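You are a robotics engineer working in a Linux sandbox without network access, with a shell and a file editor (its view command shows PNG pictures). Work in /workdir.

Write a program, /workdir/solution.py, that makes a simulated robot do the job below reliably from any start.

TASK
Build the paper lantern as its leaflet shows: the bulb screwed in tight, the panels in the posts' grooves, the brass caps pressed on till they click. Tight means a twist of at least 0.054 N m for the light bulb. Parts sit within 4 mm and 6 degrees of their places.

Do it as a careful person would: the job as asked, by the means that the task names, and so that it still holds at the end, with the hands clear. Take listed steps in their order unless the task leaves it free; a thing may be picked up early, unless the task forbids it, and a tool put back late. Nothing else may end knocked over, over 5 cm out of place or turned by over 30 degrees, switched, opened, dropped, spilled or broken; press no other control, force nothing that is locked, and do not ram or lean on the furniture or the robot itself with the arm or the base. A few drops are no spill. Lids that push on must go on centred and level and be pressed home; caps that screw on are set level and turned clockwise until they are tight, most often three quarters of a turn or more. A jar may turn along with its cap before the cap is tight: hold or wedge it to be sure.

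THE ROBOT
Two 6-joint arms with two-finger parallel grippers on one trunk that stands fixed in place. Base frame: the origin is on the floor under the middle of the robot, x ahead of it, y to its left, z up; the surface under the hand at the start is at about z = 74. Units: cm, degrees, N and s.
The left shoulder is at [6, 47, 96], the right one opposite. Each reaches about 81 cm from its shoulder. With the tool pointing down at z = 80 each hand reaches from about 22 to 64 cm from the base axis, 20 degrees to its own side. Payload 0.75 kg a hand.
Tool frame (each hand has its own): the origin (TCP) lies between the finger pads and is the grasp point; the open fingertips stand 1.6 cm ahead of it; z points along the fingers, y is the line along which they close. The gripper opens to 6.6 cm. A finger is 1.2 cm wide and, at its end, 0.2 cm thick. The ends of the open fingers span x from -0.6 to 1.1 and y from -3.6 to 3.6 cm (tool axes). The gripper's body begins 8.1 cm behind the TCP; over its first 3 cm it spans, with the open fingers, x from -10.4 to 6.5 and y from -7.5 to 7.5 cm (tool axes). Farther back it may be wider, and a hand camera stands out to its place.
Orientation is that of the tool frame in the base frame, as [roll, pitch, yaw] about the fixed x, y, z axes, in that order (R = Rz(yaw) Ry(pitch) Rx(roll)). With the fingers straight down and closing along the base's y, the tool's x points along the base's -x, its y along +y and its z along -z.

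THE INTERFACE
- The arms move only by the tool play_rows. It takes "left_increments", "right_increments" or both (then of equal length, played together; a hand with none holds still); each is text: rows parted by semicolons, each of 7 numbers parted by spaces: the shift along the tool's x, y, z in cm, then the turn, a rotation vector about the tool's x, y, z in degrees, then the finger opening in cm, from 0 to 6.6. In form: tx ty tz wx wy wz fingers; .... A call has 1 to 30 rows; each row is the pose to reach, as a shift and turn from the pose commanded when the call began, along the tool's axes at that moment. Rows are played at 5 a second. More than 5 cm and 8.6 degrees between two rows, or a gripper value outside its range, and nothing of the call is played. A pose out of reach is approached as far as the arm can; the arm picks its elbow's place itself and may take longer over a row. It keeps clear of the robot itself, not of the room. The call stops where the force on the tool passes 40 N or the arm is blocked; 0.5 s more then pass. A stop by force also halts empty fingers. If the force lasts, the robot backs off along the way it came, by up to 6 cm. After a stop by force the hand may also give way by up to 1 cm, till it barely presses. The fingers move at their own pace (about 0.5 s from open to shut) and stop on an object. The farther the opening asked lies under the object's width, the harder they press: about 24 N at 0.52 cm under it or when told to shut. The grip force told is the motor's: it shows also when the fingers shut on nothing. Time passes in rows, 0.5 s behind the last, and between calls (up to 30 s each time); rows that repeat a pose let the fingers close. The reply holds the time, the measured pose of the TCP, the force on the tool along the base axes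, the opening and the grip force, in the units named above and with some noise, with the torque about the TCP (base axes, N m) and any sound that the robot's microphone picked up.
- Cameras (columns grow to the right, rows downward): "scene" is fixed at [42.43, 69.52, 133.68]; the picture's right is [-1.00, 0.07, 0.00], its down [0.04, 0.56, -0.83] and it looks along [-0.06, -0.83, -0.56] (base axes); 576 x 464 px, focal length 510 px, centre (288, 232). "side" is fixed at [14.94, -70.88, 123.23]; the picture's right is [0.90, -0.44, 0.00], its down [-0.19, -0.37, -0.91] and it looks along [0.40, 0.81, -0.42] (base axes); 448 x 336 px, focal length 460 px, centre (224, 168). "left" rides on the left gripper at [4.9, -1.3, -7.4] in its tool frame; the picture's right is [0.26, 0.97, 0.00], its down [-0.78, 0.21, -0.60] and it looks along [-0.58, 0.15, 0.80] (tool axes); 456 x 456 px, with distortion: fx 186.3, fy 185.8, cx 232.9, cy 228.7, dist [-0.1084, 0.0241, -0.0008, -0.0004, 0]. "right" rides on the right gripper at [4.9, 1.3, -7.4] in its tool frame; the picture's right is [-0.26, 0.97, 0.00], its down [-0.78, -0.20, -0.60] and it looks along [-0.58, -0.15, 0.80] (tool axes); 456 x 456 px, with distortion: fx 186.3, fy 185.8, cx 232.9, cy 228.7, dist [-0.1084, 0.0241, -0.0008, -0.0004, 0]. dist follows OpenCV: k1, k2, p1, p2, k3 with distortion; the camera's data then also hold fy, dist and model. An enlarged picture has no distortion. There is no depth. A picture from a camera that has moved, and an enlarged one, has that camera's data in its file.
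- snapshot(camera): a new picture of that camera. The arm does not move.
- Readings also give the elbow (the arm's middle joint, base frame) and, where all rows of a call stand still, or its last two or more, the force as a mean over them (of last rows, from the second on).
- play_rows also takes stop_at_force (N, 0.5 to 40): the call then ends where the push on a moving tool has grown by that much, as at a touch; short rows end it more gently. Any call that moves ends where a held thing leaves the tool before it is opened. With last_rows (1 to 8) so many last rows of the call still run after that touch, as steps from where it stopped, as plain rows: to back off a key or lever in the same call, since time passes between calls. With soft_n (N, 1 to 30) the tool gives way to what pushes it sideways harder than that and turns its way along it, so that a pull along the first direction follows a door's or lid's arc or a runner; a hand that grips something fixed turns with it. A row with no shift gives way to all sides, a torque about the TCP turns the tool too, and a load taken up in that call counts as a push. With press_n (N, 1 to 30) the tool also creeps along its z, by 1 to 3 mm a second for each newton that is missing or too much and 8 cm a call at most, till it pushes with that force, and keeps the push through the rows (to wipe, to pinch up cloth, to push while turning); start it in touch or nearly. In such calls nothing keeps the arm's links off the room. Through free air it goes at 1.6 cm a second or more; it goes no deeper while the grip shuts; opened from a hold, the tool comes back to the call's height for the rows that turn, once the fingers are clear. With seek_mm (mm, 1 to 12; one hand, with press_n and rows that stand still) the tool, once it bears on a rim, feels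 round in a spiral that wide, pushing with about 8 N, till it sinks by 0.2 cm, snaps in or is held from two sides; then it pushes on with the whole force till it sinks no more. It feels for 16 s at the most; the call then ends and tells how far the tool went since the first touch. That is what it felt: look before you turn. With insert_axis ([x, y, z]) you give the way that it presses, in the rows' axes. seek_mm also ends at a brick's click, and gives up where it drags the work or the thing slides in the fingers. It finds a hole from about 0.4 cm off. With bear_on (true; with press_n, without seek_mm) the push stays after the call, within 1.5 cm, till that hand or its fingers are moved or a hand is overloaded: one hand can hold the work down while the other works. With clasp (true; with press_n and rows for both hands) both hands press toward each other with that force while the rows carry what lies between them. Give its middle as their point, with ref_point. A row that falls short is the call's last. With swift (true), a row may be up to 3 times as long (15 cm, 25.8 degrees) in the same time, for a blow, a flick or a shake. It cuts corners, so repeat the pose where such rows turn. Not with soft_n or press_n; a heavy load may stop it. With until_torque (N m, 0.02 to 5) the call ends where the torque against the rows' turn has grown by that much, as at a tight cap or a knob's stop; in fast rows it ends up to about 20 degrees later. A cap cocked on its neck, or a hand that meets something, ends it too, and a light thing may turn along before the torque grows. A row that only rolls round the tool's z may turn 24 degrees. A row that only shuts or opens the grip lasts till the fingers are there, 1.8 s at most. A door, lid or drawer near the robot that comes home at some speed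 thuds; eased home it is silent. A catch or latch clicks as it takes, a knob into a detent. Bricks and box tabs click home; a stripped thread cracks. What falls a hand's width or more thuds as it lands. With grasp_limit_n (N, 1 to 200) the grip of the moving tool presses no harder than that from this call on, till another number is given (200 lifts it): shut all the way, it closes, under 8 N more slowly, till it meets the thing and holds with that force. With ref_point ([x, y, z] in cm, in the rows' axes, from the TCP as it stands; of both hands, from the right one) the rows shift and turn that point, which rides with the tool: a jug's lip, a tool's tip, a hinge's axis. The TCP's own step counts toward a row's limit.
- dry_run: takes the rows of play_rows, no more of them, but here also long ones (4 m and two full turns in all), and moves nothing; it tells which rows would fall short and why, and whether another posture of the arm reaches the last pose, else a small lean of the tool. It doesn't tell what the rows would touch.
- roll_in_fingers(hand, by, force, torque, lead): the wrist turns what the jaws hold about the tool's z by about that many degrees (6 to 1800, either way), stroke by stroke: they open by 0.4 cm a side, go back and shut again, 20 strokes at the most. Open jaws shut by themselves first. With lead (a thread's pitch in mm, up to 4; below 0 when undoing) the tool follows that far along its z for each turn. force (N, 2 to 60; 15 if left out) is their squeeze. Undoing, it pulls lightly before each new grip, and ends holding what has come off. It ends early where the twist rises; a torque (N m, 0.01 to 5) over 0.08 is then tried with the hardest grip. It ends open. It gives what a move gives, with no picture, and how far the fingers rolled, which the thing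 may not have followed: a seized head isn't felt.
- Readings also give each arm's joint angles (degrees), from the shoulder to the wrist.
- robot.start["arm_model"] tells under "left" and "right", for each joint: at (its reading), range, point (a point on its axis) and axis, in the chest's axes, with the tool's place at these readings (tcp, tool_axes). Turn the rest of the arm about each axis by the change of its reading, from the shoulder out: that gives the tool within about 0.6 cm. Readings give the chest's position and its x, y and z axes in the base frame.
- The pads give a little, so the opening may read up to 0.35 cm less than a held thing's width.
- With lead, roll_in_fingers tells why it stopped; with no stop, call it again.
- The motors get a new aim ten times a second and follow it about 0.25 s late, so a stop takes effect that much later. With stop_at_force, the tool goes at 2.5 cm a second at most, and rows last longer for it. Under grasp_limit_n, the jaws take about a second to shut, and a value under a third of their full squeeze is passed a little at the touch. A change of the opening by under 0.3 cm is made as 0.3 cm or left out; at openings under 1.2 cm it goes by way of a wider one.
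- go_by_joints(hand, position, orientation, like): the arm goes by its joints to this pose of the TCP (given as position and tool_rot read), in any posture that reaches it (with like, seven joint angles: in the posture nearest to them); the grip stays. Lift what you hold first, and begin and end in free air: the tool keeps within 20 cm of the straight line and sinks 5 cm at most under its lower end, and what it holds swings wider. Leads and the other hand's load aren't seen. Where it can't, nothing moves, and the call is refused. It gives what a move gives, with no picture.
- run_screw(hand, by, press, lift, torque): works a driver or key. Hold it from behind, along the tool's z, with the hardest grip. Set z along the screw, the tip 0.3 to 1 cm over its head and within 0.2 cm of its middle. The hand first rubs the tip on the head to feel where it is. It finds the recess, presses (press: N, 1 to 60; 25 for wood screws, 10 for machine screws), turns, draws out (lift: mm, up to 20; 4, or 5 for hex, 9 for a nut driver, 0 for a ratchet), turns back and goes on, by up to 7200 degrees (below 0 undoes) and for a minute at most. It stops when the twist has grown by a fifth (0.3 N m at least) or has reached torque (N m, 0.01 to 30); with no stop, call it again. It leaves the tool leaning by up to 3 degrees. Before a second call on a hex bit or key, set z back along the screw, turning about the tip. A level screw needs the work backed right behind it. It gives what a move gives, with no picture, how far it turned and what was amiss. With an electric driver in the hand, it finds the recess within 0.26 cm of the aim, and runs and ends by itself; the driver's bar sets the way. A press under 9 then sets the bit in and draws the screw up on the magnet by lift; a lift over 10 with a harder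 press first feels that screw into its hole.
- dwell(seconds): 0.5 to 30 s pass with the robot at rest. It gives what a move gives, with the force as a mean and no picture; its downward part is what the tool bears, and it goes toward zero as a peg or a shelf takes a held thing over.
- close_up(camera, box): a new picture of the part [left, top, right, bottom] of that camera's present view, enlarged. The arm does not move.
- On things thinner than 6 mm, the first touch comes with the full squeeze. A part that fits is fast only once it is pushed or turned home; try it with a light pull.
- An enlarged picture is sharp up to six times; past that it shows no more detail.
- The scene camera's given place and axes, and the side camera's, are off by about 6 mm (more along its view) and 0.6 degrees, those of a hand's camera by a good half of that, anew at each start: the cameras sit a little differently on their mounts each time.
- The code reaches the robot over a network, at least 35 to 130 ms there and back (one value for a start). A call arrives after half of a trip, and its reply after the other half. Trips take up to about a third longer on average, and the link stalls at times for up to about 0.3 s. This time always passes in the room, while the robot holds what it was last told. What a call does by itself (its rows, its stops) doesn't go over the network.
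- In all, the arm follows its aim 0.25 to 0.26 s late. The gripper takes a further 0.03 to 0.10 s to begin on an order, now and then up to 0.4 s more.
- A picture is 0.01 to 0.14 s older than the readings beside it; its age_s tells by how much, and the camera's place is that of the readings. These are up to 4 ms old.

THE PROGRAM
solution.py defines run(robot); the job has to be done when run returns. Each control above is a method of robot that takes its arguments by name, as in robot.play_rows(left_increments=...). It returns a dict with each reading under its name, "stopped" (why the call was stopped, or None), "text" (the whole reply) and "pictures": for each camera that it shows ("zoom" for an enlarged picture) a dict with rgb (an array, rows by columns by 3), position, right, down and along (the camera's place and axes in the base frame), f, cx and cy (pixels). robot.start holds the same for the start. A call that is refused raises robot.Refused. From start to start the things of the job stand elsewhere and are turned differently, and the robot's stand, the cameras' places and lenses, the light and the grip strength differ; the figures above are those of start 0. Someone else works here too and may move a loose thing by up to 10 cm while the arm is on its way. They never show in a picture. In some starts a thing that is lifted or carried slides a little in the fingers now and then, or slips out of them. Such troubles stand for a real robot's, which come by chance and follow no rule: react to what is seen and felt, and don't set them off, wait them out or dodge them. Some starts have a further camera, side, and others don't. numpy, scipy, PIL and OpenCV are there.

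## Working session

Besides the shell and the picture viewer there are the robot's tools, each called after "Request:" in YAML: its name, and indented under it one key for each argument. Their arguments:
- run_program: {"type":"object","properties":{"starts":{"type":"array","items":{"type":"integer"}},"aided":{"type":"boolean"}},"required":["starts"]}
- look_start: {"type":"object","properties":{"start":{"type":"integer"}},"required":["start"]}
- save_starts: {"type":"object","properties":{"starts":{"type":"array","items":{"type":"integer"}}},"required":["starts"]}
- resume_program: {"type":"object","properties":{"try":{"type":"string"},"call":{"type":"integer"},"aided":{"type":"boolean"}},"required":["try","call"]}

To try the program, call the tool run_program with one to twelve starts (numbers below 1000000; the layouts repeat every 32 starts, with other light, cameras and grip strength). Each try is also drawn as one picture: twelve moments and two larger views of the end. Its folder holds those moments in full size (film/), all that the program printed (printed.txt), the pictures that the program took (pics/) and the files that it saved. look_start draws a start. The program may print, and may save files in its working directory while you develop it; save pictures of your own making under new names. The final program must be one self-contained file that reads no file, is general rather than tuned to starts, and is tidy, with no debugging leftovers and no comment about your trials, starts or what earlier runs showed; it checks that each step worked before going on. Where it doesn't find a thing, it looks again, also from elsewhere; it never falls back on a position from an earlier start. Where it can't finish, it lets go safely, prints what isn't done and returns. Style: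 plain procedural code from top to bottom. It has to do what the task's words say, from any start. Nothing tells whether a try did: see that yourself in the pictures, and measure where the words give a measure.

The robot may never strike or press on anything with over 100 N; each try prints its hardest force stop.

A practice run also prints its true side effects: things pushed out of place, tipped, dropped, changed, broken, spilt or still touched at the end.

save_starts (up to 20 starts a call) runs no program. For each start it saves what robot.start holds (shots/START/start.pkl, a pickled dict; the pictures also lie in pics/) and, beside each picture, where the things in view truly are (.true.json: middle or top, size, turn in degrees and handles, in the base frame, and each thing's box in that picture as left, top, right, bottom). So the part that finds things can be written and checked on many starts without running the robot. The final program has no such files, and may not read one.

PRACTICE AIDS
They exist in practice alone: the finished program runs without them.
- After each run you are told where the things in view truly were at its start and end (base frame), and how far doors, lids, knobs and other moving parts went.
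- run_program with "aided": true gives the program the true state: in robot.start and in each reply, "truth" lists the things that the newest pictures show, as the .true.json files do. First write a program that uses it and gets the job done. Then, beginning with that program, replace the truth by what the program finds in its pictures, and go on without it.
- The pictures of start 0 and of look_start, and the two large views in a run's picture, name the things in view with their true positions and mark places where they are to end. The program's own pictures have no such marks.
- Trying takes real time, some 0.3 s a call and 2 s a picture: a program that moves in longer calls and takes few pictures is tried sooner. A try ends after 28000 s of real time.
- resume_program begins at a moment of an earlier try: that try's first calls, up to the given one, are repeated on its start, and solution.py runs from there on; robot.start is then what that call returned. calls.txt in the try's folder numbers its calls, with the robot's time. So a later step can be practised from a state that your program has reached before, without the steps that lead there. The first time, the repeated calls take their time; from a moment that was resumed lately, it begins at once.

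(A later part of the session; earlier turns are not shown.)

Request:
run_program:
  starts: [16,17,18,19,20,21,22,23,24,25,26,27]

```text
start 16: the program ran to its end; ended at 1132 s after 634 calls; force stops 0; side effects: none; picture: runs/037_start16/film.png
truly, at the start (base frame, cm): lantern base middle [53.2, 0.4, 76.4], turned 87.0 degrees; lantern post middle [35.5, 23.3, 82.8], turned -90.0 degrees; lantern post middle [35.5, 18.1, 82.8], turned 90.0 degrees; lantern post middle [35.5, 12.9, 82.8], turned 0.0 degrees; lantern post middle [35.5, 7.7, 82.8], turned -90.0 degrees; paper panel middle [47.3, 20.0, 81.1], turned -90.0 degrees; paper panel middle [51.7, 20.0, 81.1], turned -90.0 degrees; paper panel middle [55.3, 20.0, 81.1], turned -90.0 degrees; paper panel middle [59.7, 20.0, 81.1], turned -90.0 degrees; lantern top frame middle [53.8, -18.5, 76.3], turned 100.0 degrees; light bulb middle [34.6, -23.0, 75.5], turned 4.0 degrees; brass post cap middle [34.4, -12.9, 74.8], turned 46.0 degrees; brass post cap middle [36.5, -7.2, 74.8], turned 4.0 degrees; brass post cap middle [34.4, -3.0, 74.8], turned -36.0 degrees; brass post cap middle [42.5, -19.0, 74.8], turned -48.0 degrees; yellow valve middle [36.6, -29.2, 78.2], turned -90.0 degrees
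truly, at the end (base frame, cm): lantern base middle [45.8, 6.5, 76.4], turned 89.0 degrees; lantern post middle [51.3, 11.9, 83.6], turned 179.0 degrees; lantern post middle [51.1, 1.0, 83.6], turned 88.0 degrees; lantern post middle [40.5, 12.1, 83.6], turned -91.0 degrees; lantern post middle [40.2, 1.2, 83.6], turned -1.0 degrees; paper panel middle [45.9, 12.0, 83.5], turned -1.0 degrees; paper panel middle [40.3, 6.7, 83.5], turned -91.0 degrees; paper panel middle [51.2, 6.4, 83.5], turned -91.0 degrees; paper panel middle [45.6, 1.2, 83.5], turned -1.0 degrees; lantern top frame middle [45.8, 6.6, 92.6], turned -91.0 degrees; light bulb middle [45.8, 6.5, 80.7], turned -104.0 degrees; brass post cap middle [40.5, 12.1, 92.7], turned -87.0 degrees; brass post cap middle [51.1, 1.0, 92.7], turned -92.0 degrees; brass post cap middle [51.3, 11.9, 92.7], turned 134.0 degrees; brass post cap middle [40.2, 1.2, 92.7], turned -73.0 degrees; tube shield middle [36.6, -34.7, 78.3], turned 90.0 degrees
The lantern is built.

start 17: the program ran to its end; ended at 1076 s after 617 calls; force stops 0; side effects: none; picture: runs/037_start17/film.png
truly, at the start (base frame, cm): lantern base middle [49.4, -19.3, 76.4], turned -80.0 degrees; lantern post middle [35.5, 3.3, 82.8], turned -90.0 degrees; lantern post middle [35.5, -1.9, 82.8], turned 90.0 degrees; lantern post middle [35.5, -7.1, 82.8], turned 0.0 degrees; lantern post middle [35.5, -12.3, 82.8], turned -90.0 degrees; paper panel middle [47.3, 0.0, 81.1], turned -90.0 degrees; paper panel middle [51.7, 0.0, 81.1], turned -90.0 degrees; paper panel middle [55.3, 0.0, 81.1], turned -90.0 degrees; paper panel middle [59.7, 0.0, 81.1], turned -90.0 degrees; lantern top frame middle [48.1,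 -37.4, 76.3], turned 83.0 degrees; light bulb middle [33.8, -43.7, 75.5], turned -18.0 degrees; brass post cap middle [37.1, -25.3, 74.8], turned 101.0 degrees; brass post cap middle [41.4, 4.9, 74.8], turned 79.0 degrees; brass post cap middle [62.6, -22.9, 74.8], turned 136.0 degrees; brass post cap middle [65.8, -8.9, 74.8], turned -98.0 degrees; white valve middle [42.2, -49.3, 78.2], turned -90.0 degrees
truly, at the end (base frame, cm): lantern base middle [45.3, -18.0, 76.4], turned -120.0 degrees; lantern post middle [47.3, -25.4, 83.6], turned 60.0 degrees; lantern post middle [52.7, -16.0, 83.6], turned 150.0 degrees; lantern post middle [37.9, -20.1, 83.6], turned -30.0 degrees; lantern post middle [43.2, -10.7, 83.6], turned -120.0 degrees; paper panel middle [50.0, -20.7, 83.5], turned -120.0 degrees; paper panel middle [40.6, -15.3, 83.5], turned -120.0 degrees; paper panel middle [42.6, -22.8, 83.5], turned 150.0 degrees; paper panel middle [48.0, -13.4, 83.5], turned -29.0 degrees; lantern top frame middle [45.3, -18.0, 92.6], turned -120.0 degrees; light bulb middle [45.3, -18.0, 80.7], turned -47.0 degrees; brass post cap middle [47.3, -25.4, 92.7], turned -150.0 degrees; brass post cap middle [43.2, -10.7, 92.7], turned 75.0 degrees; brass post cap middle [52.7, -16.0, 92.7], turned -61.0 degrees; brass post cap middle [37.8, -20.1, 92.7], turned 32.0 degrees
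The lantern is built.

start 18: the program ran to its end; ended at 1113 s after 607 calls; force stops 0; side effects: none; picture: runs/037_start18/film.png
truly, at the start (base frame, cm): lantern base middle [45.1, -6.9, 76.4], turned -92.0 degrees; lantern post middle [30.5, 13.3, 82.8], turned -90.0 degrees; lantern post middle [30.5, 8.1, 82.8], turned 90.0 degrees; lantern post middle [30.5, 2.9, 82.8], turned 0.0 degrees; lantern post middle [30.5, -2.3, 82.8], turned -90.0 degrees; paper panel middle [42.3, 10.0, 81.1], turned -90.0 degrees; paper panel middle [46.7, 10.0, 81.1], turned -90.0 degrees; paper panel middle [50.3, 10.0, 81.1], turned -90.0 degrees; paper panel middle [54.7, 10.0, 81.1], turned -90.0 degrees; lantern top frame middle [45.0, -24.8, 76.3], turned -168.0 degrees; light bulb middle [30.4, -19.8, 75.5], turned 132.0 degrees; brass post cap middle [61.2, -21.2, 74.8], turned -30.0 degrees; brass post cap middle [60.6, -13.9, 74.8], turned 156.0 degrees; brass post cap middle [31.5, -9.1, 74.8], turned 93.0 degrees; brass post cap middle [25.6, -13.1, 74.8], turned -77.0 degrees; white valve middle [37.2, -39.3, 78.2], turned -90.0 degrees
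truly, at the end (base frame, cm): lantern base middle [41.8, -3.7, 76.4], turned -91.0 degrees; lantern post middle [36.5, 1.8, 83.6], turned -91.0 degrees; lantern post middle [47.3, 1.6, 83.6], turned 180.0 degrees; lantern post middle [47.2, -9.2, 83.6], turned 89.0 degrees; lantern post middle [36.3, -9.1, 83.6], turned -1.0 degrees; paper panel middle [41.7, -9.1, 83.5], turned 179.0 degrees; paper panel middle [36.5, -3.7, 83.5], turned -91.0 degrees; paper panel middle [41.9, 1.7, 83.5], turned 0.0 degrees; paper panel middle [47.2, -3.8, 83.5], turned -91.0 degrees; lantern top frame middle [41.8, -3.7, 92.6], turned -91.0 degrees; light bulb middle [41.8, -3.7, 80.7], turned -83.0 degrees; brass post cap middle [36.3, -9.1, 92.7], turned 163.0 degrees; brass post cap middle [36.5, 1.8, 92.7], turned -106.0 degrees; brass post cap middle [47.2, -9.2, 92.7], turned -133.0 degrees; brass post cap middle [47.3, 1.6, 92.7], turned -93.0 degrees; yellow valve middle [31.6, -39.3, 78.2], turned -90.0 degrees
The lantern is built.

start 19: the program ran to its end; ended at 1089 s after 601 calls; force stops 0; side effects: none; picture: runs/037_start19/film.png
truly, at the start (base frame, cm): lantern base middle [50.0, 0.8, 76.4], turned 180.0 degrees; lantern post middle [30.5, 18.3, 82.8], turned -90.0 degrees; lantern post middle [30.5, 13.1, 82.8], turned 90.0 degrees; lantern post middle [30.5, 7.9, 82.8], turned 0.0 degrees; lantern post middle [30.5, 2.7, 82.8], turned -90.0 degrees; paper panel middle [42.3, 15.0, 81.1], turned -90.0 degrees; paper panel middle [46.7, 15.0, 81.1], turned -90.0 degrees; paper panel middle [50.3, 15.0, 81.1], turned -90.0 degrees; paper panel middle [54.7, 15.0, 81.1], turned -90.0 degrees; lantern top frame middle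 [44.7, -16.9, 76.3], turned 164.0 degrees; light bulb middle [36.4, 6.2, 75.5], turned 137.0 degrees; brass post cap middle [35.6, 11.8, 74.8], turned 158.0 degrees; brass post cap middle [40.5, -28.4, 74.8], turned 133.0 degrees; brass post cap middle [61.4, -8.6, 74.8], turned -128.0 degrees; brass post cap middle [38.5, -5.2, 74.8], turned 52.0 degrees; yellow valve middle [31.6, -34.3, 78.2], turned -90.0 degrees
truly, at the end (base frame, cm): lantern base middle [39.7, -6.3, 76.4], turned 180.0 degrees; lantern post middle [34.3, -11.7, 83.6], turned 0.0 degrees; lantern post middle [45.1, -0.9, 83.6], turned 180.0 degrees; lantern post middle [45.1, -11.7, 83.6], turned 90.0 degrees; lantern post middle [34.3, -0.9, 83.6], turned -90.0 degrees; paper panel middle [39.6, -11.7, 83.5], turned 180.0 degrees; paper panel middle [34.2, -6.3, 83.5], turned -90.0 degrees; paper panel middle [45.1, -6.3, 83.5], turned -90.0 degrees; paper panel middle [39.7, -0.9, 83.5], turned -1.0 degrees; lantern top frame middle [39.6, -6.4, 92.6], turned 0.0 degrees; light bulb middle [39.7, -6.3, 80.7], turned -54.0 degrees; brass post cap middle [34.3, -0.9, 92.7], turned 145.0 degrees; brass post cap middle [34.3, -11.7, 92.7], turned -179.0 degrees; brass post cap middle [45.1, -0.9, 92.7], turned 173.0 degrees; brass post cap middle [45.1, -11.8, 92.7], turned -135.0 degrees; yellow valve middle [31.6, -34.3, 78.2], turned -90.0 degrees
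Trouble: frame is not where it was.
The lantern is built.

start 20: the program ran to its end; ended at 1336 s after 735 calls; force stops 0; side effects: none; picture: runs/037_start20/film.png
truly, at the start (base frame, cm): lantern base middle [50.5, 2.0, 76.4], turned -90.0 degrees; lantern post middle [35.5, 23.3, 82.8], turned -90.0 degrees; lantern post middle [35.5, 18.1, 82.8], turned 90.0 degrees; lantern post middle [35.5, 12.9, 82.8], turned 0.0 degrees; lantern post middle [35.5, 7.7, 82.8], turned -90.0 degrees; paper panel middle [47.3, 20.0, 81.1], turned -90.0 degrees; paper panel middle [51.7, 20.0, 81.1], turned -90.0 degrees; paper panel middle [55.3, 20.0, 81.1], turned -90.0 degrees; paper panel middle [59.7, 20.0, 81.1], turned -90.0 degrees; lantern top frame middle [50.0, -16.2, 76.3], turned 43.0 degrees; light bulb middle [38.3, -2.1, 75.5], turned -109.0 degrees; brass post cap middle [60.5, 7.3, 74.8], turned 130.0 degrees; brass post cap middle [31.0, -11.1, 74.8], turned 134.0 degrees; brass post cap middle [30.4, 3.8, 74.8], turned -14.0 degrees; brass post cap middle [32.0, -2.4, 74.8], turned -15.0 degrees; yellow valve middle [36.6, -29.3, 78.2], turned -90.0 degrees
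truly, at the end (base frame, cm): lantern base middle [36.1, -5.9, 76.4], turned -104.0 degrees; lantern post middle [29.5, -9.8, 83.6], turned -14.0 degrees; lantern post middle [32.2, 0.7, 83.6], turned -104.0 degrees; lantern post middle [42.7, -2.0, 83.6], turned 166.0 degrees; lantern post middle [40.0, -12.6, 83.6], turned 76.0 degrees; paper panel middle [30.9, -4.6, 83.5], turned 76.0 degrees; paper panel middle [41.3, -7.2, 83.5], turned -104.0 degrees; paper panel middle [34.7, -11.2, 83.5], turned -15.0 degrees; paper panel middle [37.4, -0.7, 83.5], turned -14.0 degrees; lantern top frame middle [36.0, -5.9, 92.6], turned -14.0 degrees; light bulb middle [36.1, -5.9, 80.7], turned 140.0 degrees; brass post cap middle [42.7, -2.0, 92.7], turned 92.0 degrees; brass post cap middle [32.2, 0.7, 92.7], turned 177.0 degrees; brass post cap middle [29.5, -9.8, 92.7], turned -136.0 degrees; brass post cap middle [40.0, -12.6, 92.7], turned -58.0 degrees
Trouble: cap 1 is out of reach.
Trouble: cap 1 is out of reach.
Trouble: cap 1 is out of reach.
The lantern is built.

start 21: the program ran to its end; ended at 1104 s after 653 calls; force stops 1, the hardest at 41 N; side effects: none; picture: runs/037_start21/film.png
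truly, at the start (base frame, cm): lantern base middle [51.9, -2.2, 76.4], turned 116.0 degrees; lantern post middle [30.5, 18.3, 82.8], turned -90.0 degrees; lantern post middle [30.5, 13.1, 82.8], turned 90.0 degrees; lantern post middle [30.5, 7.9, 82.8], turned 0.0 degrees; lantern post middle [30.5, 2.7, 82.8], turned -90.0 degrees; paper panel middle [42.3, 15.0, 81.1], turned -90.0 degrees; paper panel middle [46.7, 15.0, 81.1], turned -90.0 degrees; paper panel middle [50.3, 15.0, 81.1], turned -90.0 degrees; paper panel middle [54.7, 15.0, 81.1], turned -90.0 degrees; lantern top frame middle [49.7, -21.9, 76.3], turned -83.0 degrees; light bulb middle [36.9, -24.6, 75.5], turned -112.0 degrees; brass post cap middle [31.6, -15.3, 74.8], turned 92.0 degrees; brass post cap middle [36.5, -5.0, 74.8], turned 109.0 degrees; brass post cap middle [24.9, 15.8, 74.8], turned -120.0 degrees; brass post cap middle [29.6, -5.0, 74.8], turned -103.0 degrees; white valve middle [37.2, -34.2, 78.2], turned -90.0 degrees
truly, at the end (base frame, cm): lantern base middle [40.6, 1.3, 76.4], turned 87.0 degrees; lantern post middle [34.9, -3.9, 83.6], turned -3.0 degrees; lantern post middle [46.3, 6.4, 83.6], turned 177.0 degrees; lantern post middle [45.8, -4.4, 83.6], turned 87.0 degrees; lantern post middle [35.5, 6.9, 83.6], turned -93.0 degrees; paper panel middle [40.3, -4.2, 83.5], turned -3.0 degrees; paper panel middle [35.2, 1.5, 83.5], turned -93.0 degrees; paper panel middle [40.8, 6.7, 83.5], turned -3.0 degrees; paper panel middle [46.0, 1.0, 83.5], turned -93.0 degrees; lantern top frame middle [40.6, 1.3, 92.6], turned 88.0 degrees; light bulb middle [40.6, 1.3, 80.7], turned -100.0 degrees; brass post cap middle [35.0, -3.9, 92.7], turned -154.0 degrees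; brass post cap middle [35.4, 6.9, 92.7], turned -167.0 degrees; brass post cap middle [46.3, 6.4, 92.7], turned -76.0 degrees; brass post cap middle [45.8, -4.4, 92.7], turned -94.0 degrees; yellow valve middle [31.6, -34.2, 78.2], turned -90.0 degrees
The lantern is built.

start 22: the program ran to its end; ended at 1072 s after 613 calls; force stops 0; side effects: none; picture: runs/037_start22/film.png
truly, at the start (base frame, cm): lantern base middle [44.2, -3.9, 76.4], turned -94.0 degrees; lantern post middle [30.5, 18.3, 82.8], turned -90.0 degrees; lantern post middle [30.5, 13.1, 82.8], turned 90.0 degrees; lantern post middle [30.5, 7.9, 82.8], turned 0.0 degrees; lantern post middle [30.5, 2.7, 82.8], turned -90.0 degrees; paper panel middle [42.3, 15.0, 81.1], turned -90.0 degrees; paper panel middle [46.7, 15.0, 81.1], turned -90.0 degrees; paper panel middle [50.3, 15.0, 81.1], turned -90.0 degrees; paper panel middle [54.7, 15.0, 81.1], turned -90.0 degrees; lantern top frame middle [50.5, -21.7, 76.3], turned -70.0 degrees; light bulb middle [28.4, -15.4, 75.5], turned 83.0 degrees; brass post cap middle [30.9, -7.7, 74.8], turned -102.0 degrees; brass post cap middle [33.1, -12.3, 74.8], turned -26.0 degrees; brass post cap middle [26.8, 23.3, 74.8], turned 159.0 degrees; brass post cap middle [38.3, -21.6, 74.8], turned 7.0 degrees; yellow valve middle [31.6, -34.3, 78.2], turned -90.0 degrees
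truly, at the end (base frame, cm): lantern base middle [40.5, 1.6, 76.4], turned -91.0 degrees; lantern post middle [35.0, -3.8, 83.6], turned -1.0 degrees; lantern post middle [46.0, 7.0, 83.6], turned 179.0 degrees; lantern post middle [45.8, -3.9, 83.6], turned 89.0 degrees; lantern post middle [35.2, 7.1, 83.6], turned -91.0 degrees; paper panel middle [35.1, 1.7, 83.5], turned -91.0 degrees; paper panel middle [40.6, 7.1, 83.5], turned -1.0 degrees; paper panel middle [45.9, 1.6, 83.5], turned -91.0 degrees; paper panel middle [40.4, -3.8, 83.5], turned 0.0 degrees; lantern top frame middle [40.5, 1.6, 92.6], turned 89.0 degrees; light bulb middle [40.5, 1.6, 80.7], turned 116.0 degrees; brass post cap middle [45.8, -3.9, 92.7], turned -56.0 degrees; brass post cap middle [35.0, -3.8, 92.7], turned 102.0 degrees; brass post cap middle [35.2, 7.1, 92.7], turned -46.0 degrees; brass post cap middle [46.1, 7.0, 92.7], turned -91.0 degrees; yellow valve middle [31.6, -34.3, 78.2], turned -90.0 degrees
Trouble: cap 4 is no longer in the hand.
Trouble: cap 1 is no longer in the hand.
The lantern is built.

start 23: the program ran to its end; ended at 994 s after 565 calls; force stops 0; side effects: none; picture: runs/037_start23/film.png
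truly, at the start (base frame, cm): lantern base middle [55.6, 21.7, 76.4], turned 13.0 degrees; lantern post middle [35.5, 43.3, 82.8], turned -90.0 degrees; lantern post middle [35.5, 38.1, 82.8], turned 90.0 degrees; lantern post middle [35.5, 32.9, 82.8], turned 0.0 degrees; lantern post middle [35.5, 27.7, 82.8], turned -90.0 degrees; paper panel middle [47.3, 40.0, 81.1], turned -90.0 degrees; paper panel middle [51.7, 40.0, 81.1], turned -90.0 degrees; paper panel middle [55.3, 40.0, 81.1], turned -90.0 degrees; paper panel middle [59.7, 40.0, 81.1], turned -90.0 degrees; lantern top frame middle [53.7, 2.3, 76.3], turned -89.0 degrees; light bulb middle [37.1, 22.2, 75.5], turned 14.0 degrees; brass post cap middle [39.5, 5.9, 74.8], turned -29.0 degrees; brass post cap middle [30.7, -4.0, 74.8], turned -167.0 degrees; brass post cap middle [43.5, 15.4, 74.8], turned 148.0 degrees; brass post cap middle [33.0, 7.4, 74.8], turned 117.0 degrees; yellow valve middle [36.6, -9.3, 78.2], turned -90.0 degrees
truly, at the end (base frame, cm): lantern base middle [52.0, 25.2, 76.4], turned 16.0 degrees; lantern post middle [48.3, 18.5, 83.6], turned 16.0 degrees; lantern post middle [55.8, 31.9, 83.6], turned -164.0 degrees; lantern post middle [45.3, 28.9, 83.6], turned -74.0 degrees; lantern post middle [58.7, 21.5, 83.6], turned 106.0 degrees; paper panel middle [53.4, 20.0, 83.5], turned 16.0 degrees; paper panel middle [57.2, 26.7, 83.5], turned -74.0 degrees; paper panel middle [50.5, 30.4, 83.5], turned 16.0 degrees; paper panel middle [46.8, 23.7, 83.5], turned 105.0 degrees; lantern top frame middle [52.0, 25.2, 92.6], turned -74.0 degrees; light bulb middle [52.0, 25.2, 80.7], turned -104.0 degrees; brass post cap middle [48.3, 18.5, 92.7], turned -119.0 degrees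; brass post cap middle [55.8, 31.9, 92.7], turned 73.0 degrees; brass post cap middle [58.7, 21.5, 92.7], turned 99.0 degrees; brass post cap middle [45.3, 28.9, 92.7], turned 137.0 degrees
The lantern is built.

start 24: the program ran to its end; ended at 1594 s after 887 calls; force stops 0; side effects: none; picture: runs/037_start24/film.png
truly, at the start (base frame, cm): lantern base middle [43.0, 3.6, 76.4], turned -81.0 degrees; lantern post middle [30.5, 23.3, 82.8], turned -90.0 degrees; lantern post middle [30.5, 18.1, 82.8], turned 90.0 degrees; lantern post middle [30.5, 12.9, 82.8], turned 0.0 degrees; lantern post middle [30.5, 7.7, 82.8], turned -90.0 degrees; paper panel middle [42.3, 20.0, 81.1], turned -90.0 degrees; paper panel middle [46.7, 20.0, 81.1], turned -90.0 degrees; paper panel middle [50.3, 20.0, 81.1], turned -90.0 degrees; paper panel middle [54.7, 20.0, 81.1], turned -90.0 degrees; lantern top frame middle [52.9, -15.9, 76.3], turned 108.0 degrees; light bulb middle [30.3, -23.1, 75.5], turned 178.0 degrees; brass post cap middle [38.7, -9.1, 74.8], turned 108.0 degrees; brass post cap middle [25.8, -14.5, 74.8], turned 23.0 degrees; brass post cap middle [37.3, 16.5, 74.8], turned -137.0 degrees; brass post cap middle [56.6, -3.5, 74.8], turned 108.0 degrees; white valve middle [37.2, -29.2, 78.2], turned -90.0 degrees
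truly, at the end (base frame, cm): lantern base middle [40.6, 4.3, 76.4], turned -88.0 degrees; lantern post middle [45.8, 9.8, 83.6], turned -178.0 degrees; lantern post middle [46.2, -1.0, 83.6], turned 92.0 degrees; lantern post middle [35.4, -1.3, 83.6], turned 2.0 degrees; lantern post middle [35.0, 9.5, 83.6], turned -89.0 degrees; paper panel middle [40.8, -1.1, 83.5], turned 2.0 degrees; paper panel middle [35.2, 4.1, 83.5], turned 92.0 degrees; paper panel middle [46.1, 4.5, 83.5], turned -88.0 degrees; paper panel middle [40.5, 9.7, 83.5], turned 2.0 degrees; lantern top frame middle [40.7, 4.3, 92.6], turned 92.0 degrees; light bulb middle [40.6, 4.3, 80.7], turned -33.0 degrees; brass post cap middle [35.4, -1.3, 92.7], turned -166.0 degrees; brass post cap middle [35.0, 9.5, 92.7], turned -148.0 degrees; brass post cap middle [45.8, 9.8, 92.7], turned 104.0 degrees; brass post cap middle [46.3, -1.0, 92.7], turned -147.0 degrees; tube shield middle [31.6, -34.7, 78.3], turned 90.0 degrees
Trouble: bulb is no longer in the hand.
Trouble: panel 2 does not go into its grooves.
Trouble: cap 3 is no longer in the hand.
The lantern is built.

start 25: the program ran to its end; ended at 4270 s after 2157 calls; force stops 0; side effects: none; picture: runs/037_start25/film.png
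truly, at the start (base frame, cm): lantern base middle [48.6, 3.1, 76.4], turned 8.0 degrees; lantern post middle [35.5, 23.3, 82.8], turned -90.0 degrees; lantern post middle [35.5, 18.1, 82.8], turned 90.0 degrees; lantern post middle [35.5, 12.9, 82.8], turned 0.0 degrees; lantern post middle [35.5, 7.7, 82.8], turned -90.0 degrees; paper panel middle [47.3, 20.0, 81.1], turned -90.0 degrees; paper panel middle [51.7, 20.0, 81.1], turned -90.0 degrees; paper panel middle [55.3, 20.0, 81.1], turned -90.0 degrees; paper panel middle [59.7, 20.0, 81.1], turned -90.0 degrees; lantern top frame middle [56.2, -16.6, 76.3], turned -109.0 degrees; light bulb middle [31.0, -26.1, 75.5], turned -68.0 degrees; brass post cap middle [44.3, -14.6, 74.8], turned 7.0 degrees; brass post cap middle [35.7, -0.4, 74.8], turned 101.0 degrees; brass post cap middle [35.2, 31.3, 74.8], turned 29.0 degrees; brass post cap middle [60.3, 1.9, 74.8], turned 116.0 degrees; yellow valve middle [36.6, -29.3, 78.2], turned -90.0 degrees
truly, at the end (base frame, cm): lantern base middle [37.9, -5.9, 76.4], turned -16.0 degrees; lantern post middle [31.2, -9.6, 83.6], turned -16.0 degrees; lantern post middle [34.2, 0.7, 83.6], turned -106.0 degrees; lantern post middle [44.6, -2.2, 83.6], turned 164.0 degrees; lantern post middle [41.6, -12.6, 83.6], turned 74.0 degrees; paper panel middle [32.7, -4.4, 83.5], turned -105.0 degrees; paper panel middle [36.4, -11.0, 83.5], turned -16.0 degrees; paper panel middle [53.8, 14.1, 76.2], turned 26.0 degrees; paper panel middle [39.3, -0.7, 83.5], turned -15.0 degrees; lantern top frame middle [60.1, -17.3, 76.3], turned -120.0 degrees; light bulb middle [37.9, -5.9, 80.7], turned -54.0 degrees; brass post cap middle [46.7, -21.7, 74.8], turned 90.0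 degrees; brass post cap middle [48.5, -17.2, 74.8], turned 149.0 degrees; brass post cap middle [35.2, 31.3, 74.8], turned 29.0 degrees; brass post cap middle [60.3, 1.9, 74.8], turned 116.0 degrees; tube shield middle [36.6, -34.8, 78.3], turned 90.0 degrees
Trouble: frame is no longer in the hand.
Trouble: panel 1 does not go into its grooves.
Trouble: panel 1 does not go into its grooves.
Trouble: panel 1 does not go into its grooves.
Trouble: panel 1 does not go into its grooves.
Trouble: panel 1 does not go into its grooves.
Trouble: panel 1 does not go into its grooves.
Trouble: panel 3 cannot be brought to its place.
Trouble: panel 3 cannot be brought to its place.
Trouble: panel 3 cannot be brought to its place.
Trouble: panel 3 does not go into its grooves.
Trouble: panel 3 does not go into its grooves.
Trouble: panel 3 is no longer in the hand.
Trouble: panel 3 is not found.
Stopped: a step has failed again and again.
Not done: panel, frame, cap.

start 26: the program ran to its end; ended at 1160 s after 666 calls; force stops 0; side effects: none; picture: runs/037_start26/film.png
truly, at the start (base frame, cm): lantern base middle [50.2, 2.0, 76.4], turned 8.0 degrees; lantern post middle [30.5, 23.3, 82.8], turned -90.0 degrees; lantern post middle [30.5, 18.1, 82.8], turned 90.0 degrees; lantern post middle [30.5, 12.9, 82.8], turned 0.0 degrees; lantern post middle [30.5, 7.7, 82.8], turned -90.0 degrees; paper panel middle [42.3, 20.0, 81.1], turned -90.0 degrees; paper panel middle [46.7, 20.0, 81.1], turned -90.0 degrees; paper panel middle [50.3, 20.0, 81.1], turned -90.0 degrees; paper panel middle [54.7, 20.0, 81.1], turned -90.0 degrees; lantern top frame middle [48.4, -17.3, 76.3], turned -93.0 degrees; light bulb middle [35.5, -2.7, 75.5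], turned 71.0 degrees; brass post cap middle [38.0, -11.7, 74.8], turned 9.0 degrees; brass post cap middle [36.6, 10.0, 74.8], turned -119.0 degrees; brass post cap middle [63.5, 10.8, 74.8], turned 92.0 degrees; brass post cap middle [37.2, -22.2, 74.8], turned -53.0 degrees; carousel platter middle [44.5, 41.5, 76.3], turned -90.0 degrees
truly, at the end (base frame, cm): lantern base middle [30.2, -3.9, 76.4], turned 0.0 degrees; lantern post middle [24.8, 1.5, 83.6], turned -90.0 degrees; lantern post middle [24.8, -9.3, 83.6], turned 0.0 degrees; lantern post middle [35.6, -9.2, 83.6], turned 90.0 degrees; lantern post middle [35.6, 1.6, 83.6], turned -180.0 degrees; paper panel middle [30.2, -9.2, 83.5], turned -180.0 degrees; paper panel middle [30.1, 1.5, 83.5], turned 1.0 degrees; paper panel middle [24.8, -3.9, 83.5], turned 90.0 degrees; paper panel middle [35.6, -3.8, 83.5], turned -90.0 degrees; lantern top frame middle [30.2, -3.9, 92.6], turned 90.0 degrees; light bulb middle [30.2, -3.9, 80.7], turned -44.0 degrees; brass post cap middle [24.8, -9.3, 92.7], turned 167.0 degrees; brass post cap middle [24.8, 1.5, 92.7], turned -180.0 degrees; brass post cap middle [35.6, 1.5, 92.7], turned 44.0 degrees; brass post cap middle [35.6, -9.2, 92.7], turned -102.0 degrees; tube shield middle [31.6, -34.7, 78.3], turned 90.0 degrees
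The lantern is built.

start 27: the program ran to its end; ended at 1068 s after 622 calls; force stops 0; side effects: none; picture: runs/037_start27/film.png
truly, at the start (base frame, cm): lantern base middle [49.7, 2.8, 76.4], turned 33.0 degrees; lantern post middle [30.5, 23.3, 82.8], turned -90.0 degrees; lantern post middle [30.5, 18.1, 82.8], turned 90.0 degrees; lantern post middle [30.5, 12.9, 82.8], turned 0.0 degrees; lantern post middle [30.5, 7.7, 82.8], turned -90.0 degrees; paper panel middle [42.3, 20.0, 81.1], turned -90.0 degrees; paper panel middle [46.7, 20.0, 81.1], turned -90.0 degrees; paper panel middle [50.3, 20.0, 81.1], turned -90.0 degrees; paper panel middle [54.7, 20.0, 81.1], turned -90.0 degrees; lantern top frame middle [49.2, -16.7, 76.3], turned 74.0 degrees; light bulb middle [35.2, -0.6, 75.5], turned -73.0 degrees; brass post cap middle [26.7, -8.5, 74.8], turned 174.0 degrees; brass post cap middle [35.7, 11.8, 74.8], turned -160.0 degrees; brass post cap middle [36.5, 23.5, 74.8], turned -16.0 degrees; brass post cap middle [37.6, -11.5, 74.8], turned -51.0 degrees; yellow valve middle [31.6, -29.2, 78.2], turned -90.0 degrees
truly, at the end (base frame, cm): lantern base middle [46.0, 6.5, 76.4], turned -1.0 degrees; lantern post middle [40.6, 1.2, 83.6], turned -1.0 degrees; lantern post middle [51.4, 1.1, 83.6], turned 89.0 degrees; lantern post middle [51.5, 11.9, 83.6], turned 179.0 degrees; lantern post middle [40.7, 12.0, 83.6], turned -91.0 degrees; paper panel middle [46.1, 11.9, 83.5], turned -1.0 degrees; paper panel middle [40.6, 6.6, 83.5], turned 89.0 degrees; paper panel middle [51.4, 6.5, 83.5], turned -90.0 degrees; paper panel middle [46.0, 1.1, 83.5], turned -1.0 degrees; lantern top frame middle [46.0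, 6.5, 92.6], turned 89.0 degrees; light bulb middle [46.0, 6.5, 80.7], turned -110.0 degrees; brass post cap middle [40.6, 1.2, 92.7], turned -45.0 degrees; brass post cap middle [40.7, 12.0, 92.7], turned 168.0 degrees; brass post cap middle [51.4, 11.9, 92.7], turned 70.0 degrees; brass post cap middle [51.4, 1.1, 92.7], turned -91.0 degrees; tube shield middle [31.6, -34.7, 78.3], turned 90.0 degrees
The lantern is built.
```

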